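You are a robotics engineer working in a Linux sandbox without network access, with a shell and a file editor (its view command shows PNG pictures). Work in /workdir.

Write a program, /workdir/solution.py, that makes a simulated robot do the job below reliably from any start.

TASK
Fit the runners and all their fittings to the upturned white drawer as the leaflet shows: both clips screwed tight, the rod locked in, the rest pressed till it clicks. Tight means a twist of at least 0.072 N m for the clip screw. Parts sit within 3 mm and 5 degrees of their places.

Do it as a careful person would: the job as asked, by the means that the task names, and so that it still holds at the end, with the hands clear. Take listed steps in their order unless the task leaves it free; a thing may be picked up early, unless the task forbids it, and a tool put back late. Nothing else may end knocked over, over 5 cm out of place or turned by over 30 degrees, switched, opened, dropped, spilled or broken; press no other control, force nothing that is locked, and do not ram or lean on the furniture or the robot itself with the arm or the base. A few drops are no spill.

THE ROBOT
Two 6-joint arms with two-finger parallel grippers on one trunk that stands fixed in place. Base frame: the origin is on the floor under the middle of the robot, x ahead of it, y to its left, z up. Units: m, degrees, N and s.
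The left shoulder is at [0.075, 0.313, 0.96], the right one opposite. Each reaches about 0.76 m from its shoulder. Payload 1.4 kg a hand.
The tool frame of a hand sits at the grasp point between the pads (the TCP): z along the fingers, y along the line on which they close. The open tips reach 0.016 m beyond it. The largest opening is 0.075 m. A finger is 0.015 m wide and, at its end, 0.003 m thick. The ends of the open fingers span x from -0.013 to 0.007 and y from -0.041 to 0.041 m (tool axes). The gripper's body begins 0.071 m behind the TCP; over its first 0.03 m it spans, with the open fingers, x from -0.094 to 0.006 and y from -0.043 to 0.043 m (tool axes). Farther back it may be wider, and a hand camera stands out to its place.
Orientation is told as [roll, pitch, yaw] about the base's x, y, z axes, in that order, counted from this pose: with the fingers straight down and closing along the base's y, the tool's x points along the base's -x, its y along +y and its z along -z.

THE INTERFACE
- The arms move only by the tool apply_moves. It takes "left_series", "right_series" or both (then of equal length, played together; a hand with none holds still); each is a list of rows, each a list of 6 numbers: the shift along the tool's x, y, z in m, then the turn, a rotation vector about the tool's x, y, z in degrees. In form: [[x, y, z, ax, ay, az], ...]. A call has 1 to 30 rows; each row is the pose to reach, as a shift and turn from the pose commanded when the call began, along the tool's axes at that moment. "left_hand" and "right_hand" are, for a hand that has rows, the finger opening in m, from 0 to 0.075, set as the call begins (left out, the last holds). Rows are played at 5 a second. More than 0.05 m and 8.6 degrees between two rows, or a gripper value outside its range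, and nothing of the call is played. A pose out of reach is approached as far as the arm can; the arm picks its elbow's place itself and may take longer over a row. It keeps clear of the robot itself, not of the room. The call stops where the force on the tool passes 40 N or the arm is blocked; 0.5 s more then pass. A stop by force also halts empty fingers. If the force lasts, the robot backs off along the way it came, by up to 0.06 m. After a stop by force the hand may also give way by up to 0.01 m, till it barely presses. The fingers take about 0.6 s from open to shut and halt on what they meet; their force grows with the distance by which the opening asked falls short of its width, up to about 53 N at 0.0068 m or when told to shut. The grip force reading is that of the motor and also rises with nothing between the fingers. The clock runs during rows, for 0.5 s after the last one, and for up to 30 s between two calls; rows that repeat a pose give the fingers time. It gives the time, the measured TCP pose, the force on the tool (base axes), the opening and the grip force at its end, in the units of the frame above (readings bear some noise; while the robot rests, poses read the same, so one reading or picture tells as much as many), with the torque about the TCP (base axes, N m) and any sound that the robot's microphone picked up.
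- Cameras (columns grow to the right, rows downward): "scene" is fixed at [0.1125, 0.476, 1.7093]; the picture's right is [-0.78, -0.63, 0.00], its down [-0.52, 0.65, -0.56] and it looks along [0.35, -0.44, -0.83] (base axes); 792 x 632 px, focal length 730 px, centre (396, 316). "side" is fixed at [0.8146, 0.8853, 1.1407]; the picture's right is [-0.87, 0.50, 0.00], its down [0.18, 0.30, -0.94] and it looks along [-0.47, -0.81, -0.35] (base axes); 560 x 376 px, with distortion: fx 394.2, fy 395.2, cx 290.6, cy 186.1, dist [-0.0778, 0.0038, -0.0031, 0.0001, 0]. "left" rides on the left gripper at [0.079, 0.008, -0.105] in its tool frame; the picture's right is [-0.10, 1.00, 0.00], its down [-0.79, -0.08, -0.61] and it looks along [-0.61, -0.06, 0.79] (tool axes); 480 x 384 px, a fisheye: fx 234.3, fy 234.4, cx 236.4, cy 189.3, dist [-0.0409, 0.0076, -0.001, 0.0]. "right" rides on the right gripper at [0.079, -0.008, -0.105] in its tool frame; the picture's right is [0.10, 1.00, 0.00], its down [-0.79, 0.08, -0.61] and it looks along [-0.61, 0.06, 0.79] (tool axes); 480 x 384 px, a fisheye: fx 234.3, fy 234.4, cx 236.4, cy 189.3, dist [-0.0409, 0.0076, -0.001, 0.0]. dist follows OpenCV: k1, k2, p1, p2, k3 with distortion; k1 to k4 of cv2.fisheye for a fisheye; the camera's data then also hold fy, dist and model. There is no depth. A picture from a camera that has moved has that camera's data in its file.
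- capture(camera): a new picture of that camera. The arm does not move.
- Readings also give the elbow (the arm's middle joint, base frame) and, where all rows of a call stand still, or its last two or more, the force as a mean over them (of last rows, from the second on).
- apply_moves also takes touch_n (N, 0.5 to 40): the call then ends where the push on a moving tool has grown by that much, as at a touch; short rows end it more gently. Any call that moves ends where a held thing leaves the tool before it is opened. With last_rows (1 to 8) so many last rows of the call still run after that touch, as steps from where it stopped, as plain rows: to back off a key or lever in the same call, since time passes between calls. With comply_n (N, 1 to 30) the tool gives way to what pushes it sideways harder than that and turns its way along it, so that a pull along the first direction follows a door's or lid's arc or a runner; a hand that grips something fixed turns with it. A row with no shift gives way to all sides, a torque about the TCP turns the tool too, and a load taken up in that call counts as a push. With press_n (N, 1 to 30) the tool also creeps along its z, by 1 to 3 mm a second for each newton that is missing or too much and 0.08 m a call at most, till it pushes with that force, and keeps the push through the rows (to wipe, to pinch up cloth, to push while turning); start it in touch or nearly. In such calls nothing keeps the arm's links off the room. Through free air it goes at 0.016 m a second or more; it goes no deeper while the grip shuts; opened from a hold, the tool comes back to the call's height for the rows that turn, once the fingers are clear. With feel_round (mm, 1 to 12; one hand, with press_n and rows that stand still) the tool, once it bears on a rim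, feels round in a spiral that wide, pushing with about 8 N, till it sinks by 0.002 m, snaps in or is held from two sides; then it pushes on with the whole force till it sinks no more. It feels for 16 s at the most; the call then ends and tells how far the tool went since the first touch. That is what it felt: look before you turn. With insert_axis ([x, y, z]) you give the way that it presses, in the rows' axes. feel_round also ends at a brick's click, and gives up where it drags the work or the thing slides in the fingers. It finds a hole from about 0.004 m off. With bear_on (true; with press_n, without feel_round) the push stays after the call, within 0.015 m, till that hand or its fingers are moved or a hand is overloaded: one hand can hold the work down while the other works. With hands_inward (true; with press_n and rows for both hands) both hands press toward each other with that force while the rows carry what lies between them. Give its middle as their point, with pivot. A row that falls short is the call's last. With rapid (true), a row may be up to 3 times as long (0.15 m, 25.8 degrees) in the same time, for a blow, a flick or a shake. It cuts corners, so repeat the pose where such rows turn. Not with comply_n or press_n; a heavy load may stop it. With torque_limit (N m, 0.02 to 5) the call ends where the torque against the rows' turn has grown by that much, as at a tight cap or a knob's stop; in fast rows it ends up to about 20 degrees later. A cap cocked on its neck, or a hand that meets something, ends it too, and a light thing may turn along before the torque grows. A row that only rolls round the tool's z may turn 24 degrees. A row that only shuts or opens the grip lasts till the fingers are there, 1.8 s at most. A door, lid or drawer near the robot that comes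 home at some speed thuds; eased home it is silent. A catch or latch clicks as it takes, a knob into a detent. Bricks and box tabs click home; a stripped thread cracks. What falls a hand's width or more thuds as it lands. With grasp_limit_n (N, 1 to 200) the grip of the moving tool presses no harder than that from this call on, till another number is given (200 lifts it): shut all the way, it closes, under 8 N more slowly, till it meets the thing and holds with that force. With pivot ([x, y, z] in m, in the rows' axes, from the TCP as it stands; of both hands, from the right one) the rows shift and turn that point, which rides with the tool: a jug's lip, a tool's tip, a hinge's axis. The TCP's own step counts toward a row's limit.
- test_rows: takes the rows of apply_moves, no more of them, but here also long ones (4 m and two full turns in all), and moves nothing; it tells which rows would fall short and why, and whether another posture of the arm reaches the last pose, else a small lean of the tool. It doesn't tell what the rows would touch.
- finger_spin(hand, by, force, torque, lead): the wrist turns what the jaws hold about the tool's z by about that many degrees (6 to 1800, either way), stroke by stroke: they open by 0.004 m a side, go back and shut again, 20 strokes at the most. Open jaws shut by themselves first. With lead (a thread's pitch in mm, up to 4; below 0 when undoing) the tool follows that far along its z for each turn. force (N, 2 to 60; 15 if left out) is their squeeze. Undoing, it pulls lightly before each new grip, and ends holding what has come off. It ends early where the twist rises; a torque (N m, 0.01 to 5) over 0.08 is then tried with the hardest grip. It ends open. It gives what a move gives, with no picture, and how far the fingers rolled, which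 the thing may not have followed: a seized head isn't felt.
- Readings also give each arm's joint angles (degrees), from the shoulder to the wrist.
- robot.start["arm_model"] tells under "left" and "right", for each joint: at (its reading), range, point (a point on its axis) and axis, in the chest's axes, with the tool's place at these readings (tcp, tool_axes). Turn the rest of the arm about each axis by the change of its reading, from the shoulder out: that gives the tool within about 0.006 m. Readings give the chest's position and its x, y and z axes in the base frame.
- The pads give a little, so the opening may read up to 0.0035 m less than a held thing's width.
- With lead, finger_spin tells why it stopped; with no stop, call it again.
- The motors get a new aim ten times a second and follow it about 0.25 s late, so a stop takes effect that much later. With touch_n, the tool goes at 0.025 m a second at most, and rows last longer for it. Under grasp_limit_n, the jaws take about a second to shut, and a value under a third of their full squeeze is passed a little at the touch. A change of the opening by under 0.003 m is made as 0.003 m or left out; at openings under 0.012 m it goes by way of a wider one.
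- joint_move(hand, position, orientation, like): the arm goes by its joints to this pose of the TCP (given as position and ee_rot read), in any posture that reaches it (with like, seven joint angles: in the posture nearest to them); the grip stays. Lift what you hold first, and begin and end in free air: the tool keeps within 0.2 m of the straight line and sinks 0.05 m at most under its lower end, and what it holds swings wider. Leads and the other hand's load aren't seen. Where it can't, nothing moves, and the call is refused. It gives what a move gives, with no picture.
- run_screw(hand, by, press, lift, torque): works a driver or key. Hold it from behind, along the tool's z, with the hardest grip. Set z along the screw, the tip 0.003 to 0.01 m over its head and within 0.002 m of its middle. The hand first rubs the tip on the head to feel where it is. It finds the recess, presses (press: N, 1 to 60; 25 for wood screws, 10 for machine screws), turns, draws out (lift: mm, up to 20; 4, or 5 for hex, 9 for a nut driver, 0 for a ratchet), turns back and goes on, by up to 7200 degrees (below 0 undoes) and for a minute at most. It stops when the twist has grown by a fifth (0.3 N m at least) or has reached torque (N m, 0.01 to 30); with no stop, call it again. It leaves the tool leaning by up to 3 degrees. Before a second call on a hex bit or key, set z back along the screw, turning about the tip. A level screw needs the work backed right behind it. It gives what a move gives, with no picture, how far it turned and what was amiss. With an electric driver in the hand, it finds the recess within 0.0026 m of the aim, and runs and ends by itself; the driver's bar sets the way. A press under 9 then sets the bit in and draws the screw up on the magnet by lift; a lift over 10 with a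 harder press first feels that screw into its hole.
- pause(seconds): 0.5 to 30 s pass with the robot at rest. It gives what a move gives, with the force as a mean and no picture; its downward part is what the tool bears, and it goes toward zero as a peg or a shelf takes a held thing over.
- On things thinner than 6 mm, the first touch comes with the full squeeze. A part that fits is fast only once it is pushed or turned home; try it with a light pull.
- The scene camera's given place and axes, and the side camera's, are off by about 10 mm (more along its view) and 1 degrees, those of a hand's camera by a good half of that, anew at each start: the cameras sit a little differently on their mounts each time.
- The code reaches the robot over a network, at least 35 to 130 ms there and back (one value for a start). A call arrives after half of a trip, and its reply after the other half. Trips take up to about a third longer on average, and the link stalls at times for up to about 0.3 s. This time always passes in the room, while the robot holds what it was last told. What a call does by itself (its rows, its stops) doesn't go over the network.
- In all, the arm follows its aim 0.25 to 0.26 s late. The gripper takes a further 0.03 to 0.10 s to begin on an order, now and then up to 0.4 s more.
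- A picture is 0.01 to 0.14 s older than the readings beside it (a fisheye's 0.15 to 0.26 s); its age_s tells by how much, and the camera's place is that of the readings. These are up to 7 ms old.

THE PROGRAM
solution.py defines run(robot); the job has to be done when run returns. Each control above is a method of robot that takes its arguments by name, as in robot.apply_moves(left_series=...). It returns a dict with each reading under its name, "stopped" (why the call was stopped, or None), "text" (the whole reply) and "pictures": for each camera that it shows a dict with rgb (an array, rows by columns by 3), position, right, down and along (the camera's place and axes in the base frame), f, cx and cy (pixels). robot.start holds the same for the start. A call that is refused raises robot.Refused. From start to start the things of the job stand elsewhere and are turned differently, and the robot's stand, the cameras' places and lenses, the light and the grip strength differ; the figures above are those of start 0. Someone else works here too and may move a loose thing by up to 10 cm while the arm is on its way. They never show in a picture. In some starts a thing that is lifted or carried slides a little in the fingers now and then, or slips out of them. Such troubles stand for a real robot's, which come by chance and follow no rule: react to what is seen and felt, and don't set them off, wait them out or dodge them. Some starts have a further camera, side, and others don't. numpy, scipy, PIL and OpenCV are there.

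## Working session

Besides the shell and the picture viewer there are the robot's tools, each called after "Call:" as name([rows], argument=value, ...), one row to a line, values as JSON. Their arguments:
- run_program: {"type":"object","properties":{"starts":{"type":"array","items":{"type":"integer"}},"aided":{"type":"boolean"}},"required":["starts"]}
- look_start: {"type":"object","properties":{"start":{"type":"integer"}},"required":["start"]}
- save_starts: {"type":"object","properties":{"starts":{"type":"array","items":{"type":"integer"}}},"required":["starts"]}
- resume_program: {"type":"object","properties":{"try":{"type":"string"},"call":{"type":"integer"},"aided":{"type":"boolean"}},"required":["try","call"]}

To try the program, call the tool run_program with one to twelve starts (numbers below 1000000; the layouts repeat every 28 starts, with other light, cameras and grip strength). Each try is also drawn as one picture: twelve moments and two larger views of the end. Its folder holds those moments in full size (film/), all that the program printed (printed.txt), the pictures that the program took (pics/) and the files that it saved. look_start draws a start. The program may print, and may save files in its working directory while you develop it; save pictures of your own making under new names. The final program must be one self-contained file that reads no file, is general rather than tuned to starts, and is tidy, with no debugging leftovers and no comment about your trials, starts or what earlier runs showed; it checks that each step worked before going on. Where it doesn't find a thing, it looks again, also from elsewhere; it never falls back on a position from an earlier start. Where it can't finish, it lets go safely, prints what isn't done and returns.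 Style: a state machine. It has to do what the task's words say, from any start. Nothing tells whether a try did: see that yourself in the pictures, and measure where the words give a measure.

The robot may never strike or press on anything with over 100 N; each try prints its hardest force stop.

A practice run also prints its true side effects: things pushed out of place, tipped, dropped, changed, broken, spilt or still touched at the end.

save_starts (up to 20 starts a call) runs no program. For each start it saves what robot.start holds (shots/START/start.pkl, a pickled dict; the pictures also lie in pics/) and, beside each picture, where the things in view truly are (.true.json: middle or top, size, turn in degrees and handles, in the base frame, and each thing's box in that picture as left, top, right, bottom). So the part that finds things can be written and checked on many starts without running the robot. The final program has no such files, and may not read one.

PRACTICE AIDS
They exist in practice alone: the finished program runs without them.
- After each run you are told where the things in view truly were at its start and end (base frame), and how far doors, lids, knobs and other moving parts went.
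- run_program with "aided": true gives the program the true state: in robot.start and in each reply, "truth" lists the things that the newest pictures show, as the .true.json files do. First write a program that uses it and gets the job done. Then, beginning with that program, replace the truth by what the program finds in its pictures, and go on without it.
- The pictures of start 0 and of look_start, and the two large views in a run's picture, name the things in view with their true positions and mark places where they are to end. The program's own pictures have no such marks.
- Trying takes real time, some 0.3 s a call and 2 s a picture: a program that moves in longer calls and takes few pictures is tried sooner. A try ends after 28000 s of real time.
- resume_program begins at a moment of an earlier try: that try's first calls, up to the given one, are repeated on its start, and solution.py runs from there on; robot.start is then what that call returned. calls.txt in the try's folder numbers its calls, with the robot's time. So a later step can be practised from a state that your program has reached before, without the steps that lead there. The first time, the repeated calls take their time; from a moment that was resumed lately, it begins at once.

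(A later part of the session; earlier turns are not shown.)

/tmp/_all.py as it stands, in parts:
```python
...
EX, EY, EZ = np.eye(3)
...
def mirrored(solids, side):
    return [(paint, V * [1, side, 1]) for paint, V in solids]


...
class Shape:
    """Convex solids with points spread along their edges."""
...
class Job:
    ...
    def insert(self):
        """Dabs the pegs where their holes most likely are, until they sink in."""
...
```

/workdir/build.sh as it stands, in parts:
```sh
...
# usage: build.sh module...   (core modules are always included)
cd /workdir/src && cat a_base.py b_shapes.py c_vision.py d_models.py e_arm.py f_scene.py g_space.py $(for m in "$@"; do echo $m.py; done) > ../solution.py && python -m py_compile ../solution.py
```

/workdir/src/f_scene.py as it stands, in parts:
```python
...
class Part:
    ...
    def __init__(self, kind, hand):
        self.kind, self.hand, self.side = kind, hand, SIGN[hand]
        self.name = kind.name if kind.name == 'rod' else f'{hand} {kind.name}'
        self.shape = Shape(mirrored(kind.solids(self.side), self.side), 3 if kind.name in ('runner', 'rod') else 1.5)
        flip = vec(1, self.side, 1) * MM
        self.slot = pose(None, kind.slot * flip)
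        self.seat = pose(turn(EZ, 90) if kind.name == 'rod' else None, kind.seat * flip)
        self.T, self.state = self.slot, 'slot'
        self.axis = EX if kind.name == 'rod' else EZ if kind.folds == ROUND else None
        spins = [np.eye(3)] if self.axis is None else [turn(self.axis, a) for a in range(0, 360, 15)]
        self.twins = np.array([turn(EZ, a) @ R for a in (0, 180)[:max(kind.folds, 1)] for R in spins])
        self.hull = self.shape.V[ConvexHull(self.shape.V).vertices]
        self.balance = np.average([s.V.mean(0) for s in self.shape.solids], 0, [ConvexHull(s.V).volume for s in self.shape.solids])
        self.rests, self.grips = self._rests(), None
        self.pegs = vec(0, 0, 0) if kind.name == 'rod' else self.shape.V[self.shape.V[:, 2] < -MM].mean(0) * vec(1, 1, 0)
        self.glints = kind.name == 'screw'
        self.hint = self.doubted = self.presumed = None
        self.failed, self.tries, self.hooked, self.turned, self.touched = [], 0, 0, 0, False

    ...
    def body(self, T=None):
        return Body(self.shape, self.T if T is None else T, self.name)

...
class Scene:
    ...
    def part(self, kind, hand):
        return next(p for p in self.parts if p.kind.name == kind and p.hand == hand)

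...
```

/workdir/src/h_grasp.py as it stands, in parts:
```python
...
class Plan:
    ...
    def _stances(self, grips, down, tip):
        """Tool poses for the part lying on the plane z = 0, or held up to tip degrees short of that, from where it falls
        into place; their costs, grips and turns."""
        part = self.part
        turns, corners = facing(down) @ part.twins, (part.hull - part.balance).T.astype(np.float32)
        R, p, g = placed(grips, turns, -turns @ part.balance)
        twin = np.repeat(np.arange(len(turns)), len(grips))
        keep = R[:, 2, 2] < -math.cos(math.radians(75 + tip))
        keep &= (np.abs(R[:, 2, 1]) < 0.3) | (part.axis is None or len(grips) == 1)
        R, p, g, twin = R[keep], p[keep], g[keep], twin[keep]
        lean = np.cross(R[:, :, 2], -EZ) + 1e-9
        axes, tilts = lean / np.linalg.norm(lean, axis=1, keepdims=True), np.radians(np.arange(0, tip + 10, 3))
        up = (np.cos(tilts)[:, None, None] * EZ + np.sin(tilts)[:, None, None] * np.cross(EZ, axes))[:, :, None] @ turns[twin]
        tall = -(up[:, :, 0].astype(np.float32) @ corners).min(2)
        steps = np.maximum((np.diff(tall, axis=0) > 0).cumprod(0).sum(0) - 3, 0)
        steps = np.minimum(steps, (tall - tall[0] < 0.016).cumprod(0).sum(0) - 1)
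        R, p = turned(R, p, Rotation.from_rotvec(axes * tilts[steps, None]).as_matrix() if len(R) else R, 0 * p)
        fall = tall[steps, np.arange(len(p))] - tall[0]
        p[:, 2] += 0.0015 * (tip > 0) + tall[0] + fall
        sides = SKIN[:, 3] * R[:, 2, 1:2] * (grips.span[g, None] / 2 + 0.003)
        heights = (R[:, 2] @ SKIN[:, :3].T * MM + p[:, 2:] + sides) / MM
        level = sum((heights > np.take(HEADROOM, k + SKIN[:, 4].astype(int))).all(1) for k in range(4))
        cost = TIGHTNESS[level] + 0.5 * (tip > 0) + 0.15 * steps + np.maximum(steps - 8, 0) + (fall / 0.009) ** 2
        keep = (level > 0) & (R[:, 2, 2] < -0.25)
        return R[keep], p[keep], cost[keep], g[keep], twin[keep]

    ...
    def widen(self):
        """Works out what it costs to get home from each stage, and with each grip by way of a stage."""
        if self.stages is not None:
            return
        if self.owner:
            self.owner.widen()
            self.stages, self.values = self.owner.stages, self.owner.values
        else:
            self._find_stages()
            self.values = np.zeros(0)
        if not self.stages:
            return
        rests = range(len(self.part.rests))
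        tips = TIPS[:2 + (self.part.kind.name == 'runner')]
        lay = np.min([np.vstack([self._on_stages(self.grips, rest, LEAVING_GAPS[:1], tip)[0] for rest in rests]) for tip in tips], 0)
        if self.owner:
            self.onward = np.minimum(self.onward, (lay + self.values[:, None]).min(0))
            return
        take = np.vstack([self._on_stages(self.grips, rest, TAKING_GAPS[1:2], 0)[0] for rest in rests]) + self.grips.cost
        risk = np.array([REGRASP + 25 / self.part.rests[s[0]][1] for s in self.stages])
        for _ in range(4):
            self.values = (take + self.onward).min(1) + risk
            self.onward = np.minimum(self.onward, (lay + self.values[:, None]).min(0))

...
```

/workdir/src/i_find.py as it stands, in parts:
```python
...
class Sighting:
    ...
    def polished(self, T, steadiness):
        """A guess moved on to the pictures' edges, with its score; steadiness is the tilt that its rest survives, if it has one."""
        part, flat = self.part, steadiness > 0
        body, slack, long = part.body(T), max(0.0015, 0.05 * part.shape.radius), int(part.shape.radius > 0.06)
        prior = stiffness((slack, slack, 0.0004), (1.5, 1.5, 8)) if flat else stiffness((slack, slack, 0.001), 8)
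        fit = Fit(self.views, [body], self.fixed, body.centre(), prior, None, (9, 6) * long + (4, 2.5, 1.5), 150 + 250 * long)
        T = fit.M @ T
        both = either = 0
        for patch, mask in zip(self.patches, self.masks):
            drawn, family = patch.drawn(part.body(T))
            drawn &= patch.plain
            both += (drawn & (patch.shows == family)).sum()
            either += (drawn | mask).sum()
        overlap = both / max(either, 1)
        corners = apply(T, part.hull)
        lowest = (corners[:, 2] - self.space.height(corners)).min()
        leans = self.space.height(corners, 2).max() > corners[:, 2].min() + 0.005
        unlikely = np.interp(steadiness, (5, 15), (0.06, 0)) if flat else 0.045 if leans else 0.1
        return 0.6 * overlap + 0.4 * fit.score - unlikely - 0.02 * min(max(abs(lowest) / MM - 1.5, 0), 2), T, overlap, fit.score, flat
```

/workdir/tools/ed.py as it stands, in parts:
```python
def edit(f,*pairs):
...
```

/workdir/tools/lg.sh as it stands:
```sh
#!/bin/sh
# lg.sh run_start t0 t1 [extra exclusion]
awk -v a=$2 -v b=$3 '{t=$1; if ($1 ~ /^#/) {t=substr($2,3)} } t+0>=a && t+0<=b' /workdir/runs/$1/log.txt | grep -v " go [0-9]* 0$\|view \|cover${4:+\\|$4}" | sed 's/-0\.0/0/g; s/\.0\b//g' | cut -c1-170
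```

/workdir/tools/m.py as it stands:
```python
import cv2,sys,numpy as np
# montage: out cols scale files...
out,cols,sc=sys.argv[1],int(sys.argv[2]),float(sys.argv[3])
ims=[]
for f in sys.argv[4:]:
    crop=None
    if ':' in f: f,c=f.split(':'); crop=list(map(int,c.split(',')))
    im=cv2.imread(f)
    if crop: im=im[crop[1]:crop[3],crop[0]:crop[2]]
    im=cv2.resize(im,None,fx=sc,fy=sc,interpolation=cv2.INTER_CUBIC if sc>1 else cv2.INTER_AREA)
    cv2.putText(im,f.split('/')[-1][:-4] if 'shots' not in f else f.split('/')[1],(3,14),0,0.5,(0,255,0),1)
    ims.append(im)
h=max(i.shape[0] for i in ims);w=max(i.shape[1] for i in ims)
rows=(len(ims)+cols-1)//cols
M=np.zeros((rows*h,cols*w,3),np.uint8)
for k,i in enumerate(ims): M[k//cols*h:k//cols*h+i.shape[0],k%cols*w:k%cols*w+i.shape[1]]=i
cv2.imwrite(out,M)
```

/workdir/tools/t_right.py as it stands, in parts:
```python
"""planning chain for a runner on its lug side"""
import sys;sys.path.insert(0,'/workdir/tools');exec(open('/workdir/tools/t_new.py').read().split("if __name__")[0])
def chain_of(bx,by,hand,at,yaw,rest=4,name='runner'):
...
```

```bash
cd /workdir && export OMP_NUM_THREADS=1; python - <<'E'
import sys;sys.path.insert(0,'/workdir/tools');from ed import edit
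edit('h_grasp.py',
("""        lean = np.cross(R[:, :, 2], -EZ) + 1e-9
""","""        lean = np.cross(R[:, :, 2], -EZ) + 1e-9
        if part.long:
            lean = turns[twin, :, 0] * np.copysign(1, (lean * turns[twin, :, 0]).sum(1, keepdims=True))
"""),
("""        steps = np.minimum(steps, (tall - tall[0] < 0.016).cumprod(0).sum(0) - 1)
""",""),
("""        fall = tall[steps, np.arange(len(p))] - tall[0]
        p[:, 2] += 0.0015 * (tip > 0) + tall[0] + fall
""","""        p[:, 2] += 0.0015 * (tip > 0) + tall[steps, np.arange(len(p))]
"""),
(" + np.maximum(steps - 8, 0) + (fall / 0.009) ** 2"," + np.maximum(steps - 8, 0)"),
("TIPS[:2 + (self.part.kind.name == 'runner')]","TIPS[:2 + self.part.long]"))
edit('f_scene.py',("self.shape = Shape(mirrored(kind.solids(self.side), self.side), 3 if kind.name in ('runner', 'rod') else 1.5)",
"self.long = kind.name in ('runner', 'rod')\n        self.shape = Shape(mirrored(kind.solids(self.side), self.side), 3 if self.long else 1.5)"))
edit('i_find.py',("body, slack, long = part.body(T), max(0.0015, 0.05 * part.shape.radius), int(part.shape.radius > 0.06)","body, slack = part.body(T), 0.006 if part.long else 0.0015"),
("(9, 6) * long + (4, 2.5, 1.5), 150 + 250 * long)","(9, 6) * part.long + (4, 2.5, 1.5), 150 + 250 * part.long)"))
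E
python tools/t_right.py
```

```text
0.353 -0.015 left  | -0.1/37.2 x-0 lean10c>lean10c [-24. 240.] t90 1s | -0.1/37.2 x-0 lean10c>lean72c [-10. 548.] t162 1s | 0.5/18.6 x-0 lean34c>lean66c [ -5. 536.] t114 1s | -0.1/10.1 x0 lean0f >lean49f [-14. 539.] t41 1s | 2.1/3.5 x-51 lean25c>lean10c [  5. 114.] t0 0s
0.353 -0.115 left  | -0.0/37.3 x26 lean20c>lean73c [-32. 227.] t162 1s | 0.8/18.6 x0 lean38c>lean29c [-10. 549.] t159 1s | 1.7/10.2 x0 lean59c>lean57c [-30. 236.] t35 1s | 0.7/0.9 x-0 lean25c>lean10c [  5. 114.] t0 0s
0.353 -0.115 right  | -0.0/48.8 x26 lean20f>lean23f [ -40. -506.] t102 1s | 0.1/41.1 x-51 lean0f >lean72f [ -10. -548.] t162 1s | 0.5/22.2 x0 lean33f>lean21f [ -30. -226.] t159 1s | 2.3/12.9 x0 lean57c>lean50c [ -26. -236.] t41 1s | 1.2/2.8 x-0 lean37c>lean30c [   5. -114.] t0 0s
0.453 0.035 left  | -0.0/35.9 x-26 lean20c>lean73c [-30. 227.] t162 1s | 0.9/17.2 x-26 lean38c>lean68c [-30. 240.] t114 1s | -0.1/8.3 x0 lean0f >lean49f [-30. 237.] t41 1s | 0.5/0.8 x-0 lean30c>lean20c [  5. 114.] t0 0s
0.453 0.035 right  | -0.0/36.1 x-26 lean20c>lean73c [ -30. -227.] t162 1s | 0.9/17.2 x-26 lean38c>lean68c [ -30. -240.] t114 1s | -0.1/8.3 x0 lean0f >lean49f [ -30. -237.] t41 1s | 0.5/0.8 x-0 lean30c>lean20c [   5. -114.] t0 0s
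0.553 -0.065 left  | -0.0/36.8 x-26 lean20c>lean73c [-30. 227.] t162 1s | 0.9/17.8 x-26 lean38c>lean68c [-30. 240.] t114 1s | -0.1/9.0 x0 lean10c>lean50c [-30. 237.] t41 1s | 0.6/1.5 x-26 lean30c>lean20c [  5. 114.] t0 0s
0.553 -0.065 right  | -0.0/36.9 x-26 lean20c>lean73c [ -30. -227.] t162 1s | 0.9/17.2 x-26 lean38c>lean68c [ -30. -240.] t114 0s | -0.1/8.3 x0 lean10c>lean50c [ -30. -237.] t41 0s | 0.5/0.8 x-0 lean30c>lean20c [   5. -114.] t0 0s
```

```bash
cd /workdir && python tools/brief.py runs/031_start371 runs/031_start366 runs/031_start386 | grep -v "Stg\.*[pP]*c$"; sh tools/lg.sh 031_start371 1270 1400 "pull" | head -24; sh tools/lg.sh 031_start366 1365 1410 | head; sh tools/lg.sh 031_start386 1715 1750 | head -8
```

```text
# runs/031_start371
  199 +284 right screw:  Stg.c =s20xT
  483 +367 left screw:  Stg..c =s23T
  888 +96  left wheel:  Ltg_ Ltg..Pc
 1300 +67  right buffer:  Lt! LtD ?
 1367 +22  right bearing:  ?
 1389 +20  left bearing:  ?
 1409 +20  right lock:  ?
 1429 +113 right buffer:  Ltg_ Ltg..Pc =tgPc
 1542 +60  right bearing:  LND ?
 1602 +20  left bearing:  ?
 1622 +16  right lock:  ?
 1638 +65  right bearing:  LND ?
 1703 +41  left bearing:  ?
 1744 +24  right lock:  ?
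 1768 +71  right bearing:  LND ?
 1839 +24  left bearing:  ?
 1863 +14  right lock:  ?
 1877 +217 right bearing:  LN ? LN ? LN ? LNk ? LRg_ Ltg.4pPc
 2094 +85  left bearing:  LND ?
 2179 +17  right lock:  ?
 2196 +128 left bearing:  LNk ? LND ?
 2324 +16  right lock:  ?
 2340 +218 left bearing:  LNk ? LR ? LRk ? Ltg_ Ltg.pPc
 2558 +202 rod:  Stg.20pc
 2760 +210 right lock:  Lt ? LN ? LNk ? Ltg_ Ltg.p4c =tgPc
 2970 +167 left lock:  Stg.PcDDD
# runs/031_start366
  215 +294 right screw:  Stg..c =s20xT
  509 +335 left screw:  Stg.c =s23T
  844 +118 left lever:  Ltg_ Ltg.5Pc
 1045 +79  right wheel:  Ltg_ Ltg.Pc
 1242 +84  left buffer:  Ltg_ Ltg.Pc
 1372 +82  right buffer:  LND! LND ?
 1454 +12  right bearing:  ?
 1466 +25  left bearing:  ?
 1491 +11  left lock:  ?
 1502 +105 right buffer:  LRg_ Ltg...Pc
 1607 +92  right bearing:  Ltg_ Ltg.pPc
 1699 +95  left bearing:  Ltg_ Ltg..pPc
 1878 +92  left lock:  Ltg...PcD
# runs/031_start386
  183 +288 right screw:  Stg.c =s20xT
  471 +330 left screw:  Stg..c =s17xTxT
  835 +119 left wheel:  Ltg.7Pc
  991 +50  right wheel:  LtD ?
 1041 +14  left buffer:  ?
 1055 +12  right buffer:  ?
 1067 +22  left bearing:  ?
 1089 +154 right wheel:  Ltg_ Ltg_ Ltg..Pc
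 1389 +52  left buffer:  LND ?
 1441 +14  right buffer:  ?
 1455 +26  left bearing:  ?
 1481 +118 left buffer:  Ltg_ Lt! Ltg.Pc
 1636 +40  right buffer:  Ltg.Pc
 1717 +176 left bearing:  LND! LND ? LRg_ Ltg.ppPc
 2034 +103 left lock:  Stg.PcD
 1274 reach 4 [0.4 0.1 -3.6] [0.6 0.2 1.1] [-0.3 0.6 3.1 -0.1 0.2 0.7]
 1275 shut 0.0146 0.016 56.9
 1275 held 0.5 0.5 122 [-0.2 -0.1 0 0.1 0.1 0.2] tilt 1/0 ERR[0.7 0 -0.2]
 1278 leave (True lean31c cz0 [11 -114 107] tilt 0)
 1281 held 0.54 0.54 119 [0 -0.2 0 0.1 -0.1 0.1] tilt 2
 1290 dab [0 0 0] [-0.6 0 1 0.2 -0.3 -0.2] 
   #581 t=1293 apply_moves {'heard': 'snap'}
 1293 push 17 [-3.9 0.1 -2.5 -0.3 0.3 -0.1] [-0.2 0 15.5] (snap) 
 1300 check 0.56 [0.1 0.8 -0.1 -0.4 0.8 0.8] (snap) 
 1300 == right buffer loose 0 #585 [-185.6 -263.7 7.5] tilt 90
 1300 take R 1.7/11.4 w16 o30 lean50c cz0 tip [-0.5 0 4.6] c [0 1 0] 
 1305 hover 0.7 0.99 [0.2 -0.4 0.2 0.1 0.8 0.6] tilt 91/91 ERR[0.6 -0.1 -0.4]
   #588 t=1309 apply_moves {'stopped': 'stopped in row 15 (right hand): the force on the tool passed its limit at 40 N (the readings are from after the stop); the command
 1309 TROUBLE grasp Trouble() (grasp reach)
 1316 anchor [-0.1 0 0.2 0 0.1 0.2]
 1318 anchor [-0.8 0.3 -0.9 0 0.3 0]
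 1320 anchor [-1.4 0.1 -2.2 0.1 0.3 -0.1]
 1320 == right buffer loose 2 #594 [-185.4 -264.1 7.6] tilt 91
 1320 take R 3.7/13.4 w16 o30 lean29c cz0 tip [2.9 0 3.8] c [0 1 0] 
 1320 drag right 0.0135 lean5f cz0 [-78.4 -395 29.7]
 1334 reach 1 [2.8 0 2.8] [1.3 0.1 1.2] [-0.2 0.9 2.4 0.4 -0.1 0.8]
 1356 moved [-0.7 21.6 -2.9] (TRUE [0.5 16.7 -4]) corr [-0.8 -3 0 0 0 0.1]
 1356 == right buffer lost 2 #616 [-185.4 -264.1 7.6] tilt 91
 1367 sighting ((right buffer 0.83)) 0.18 tilt 89/91 ERR[-1.5 -0.3 0.2]
   #607 t=1365 apply_moves {'heard': 'snap'}
 1365 push 17 [-0.4 -0.7 -1.7 0 0.1 0] [1.9 1.1 16.5] (snap) 
 1372 check 0.6 [-0.1 -0.2 -0.8 0 0.5 -0.7] (snap) 
 1372 == right buffer loose 0 #611 [184.7 -94.9 8] tilt 90
 1372 take NONE
 1372 drag right 055 lean40c cz0 [-23.7 -395 31.2]
   #614 t=1383 apply_moves {'stopped': 'stopped in row 14 (right hand): the force on the tool passed its limit at 40 N (the readings are from after the stop); the command
 1383 TROUBLE drag Trouble() (drag reach)
 1390 anchor [-0.5 -0.1 0 0.1 -0.1 -0.1]
 1392 anchor [-1.7 1.4 -1.2 0.2 0.4 0]
 1717 check 0.87 [0.3 0.1 -0.4 0.2 1.2 -0.2] (snap) 
 1717 == left bearing loose 2 #787 [188.6 70.8 11.4] tilt 90
 1717 take NONE
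 1723 drag left 055 lean40c cz0 [56.3 395 34.7]
   #791 t=1729 apply_moves {'stopped': 'stopped in row 11 (left hand): the force on the tool passed its limit at 40 N (the readings are from after the stop); the commande
 1729 TROUBLE drag Trouble() (drag reach)
 1736 anchor [-0.9 0.6 -0.7 0.1 0.2 0.1]
 1738 anchor [-0.3 0 0.6 0 0 -0.2]
```

```bash
cd /workdir; ls; wc -l src/*; cat build.sh
```

```text
__pycache__
bak
build.sh
fake
pics
runs
shots
solution.py
src
start0
tools
v
   219 src/a_base.py
   144 src/b_shapes.py
   257 src/c_vision.py
   157 src/d_models.py
   277 src/e_arm.py
   185 src/f_scene.py
   210 src/g_space.py
   461 src/h_grasp.py
   237 src/i_find.py
   801 src/j_job.py
     2 src/x_all.py
    29 src/x_dev.py
    22 src/x_drag.py
    15 src/x_e1.py
    42 src/x_fric.py
    19 src/x_fric2.py
    68 src/x_ins.py
     4 src/x_mode.py
    16 src/x_park.py
    12 src/x_probe.py
    67 src/x_run.py
    31 src/x_simple.py
    27 src/x_survey.py
    12 src/x_survey2.py
    18 src/x_survey3.py
  3332 total
#!/bin/sh
# usage: build.sh module...   (core modules are always included)
cd /workdir/src && cat a_base.py b_shapes.py c_vision.py d_models.py e_arm.py f_scene.py g_space.py $(for m in "$@"; do echo $m.py; done) > ../solution.py && python -m py_compile ../solution.py
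```

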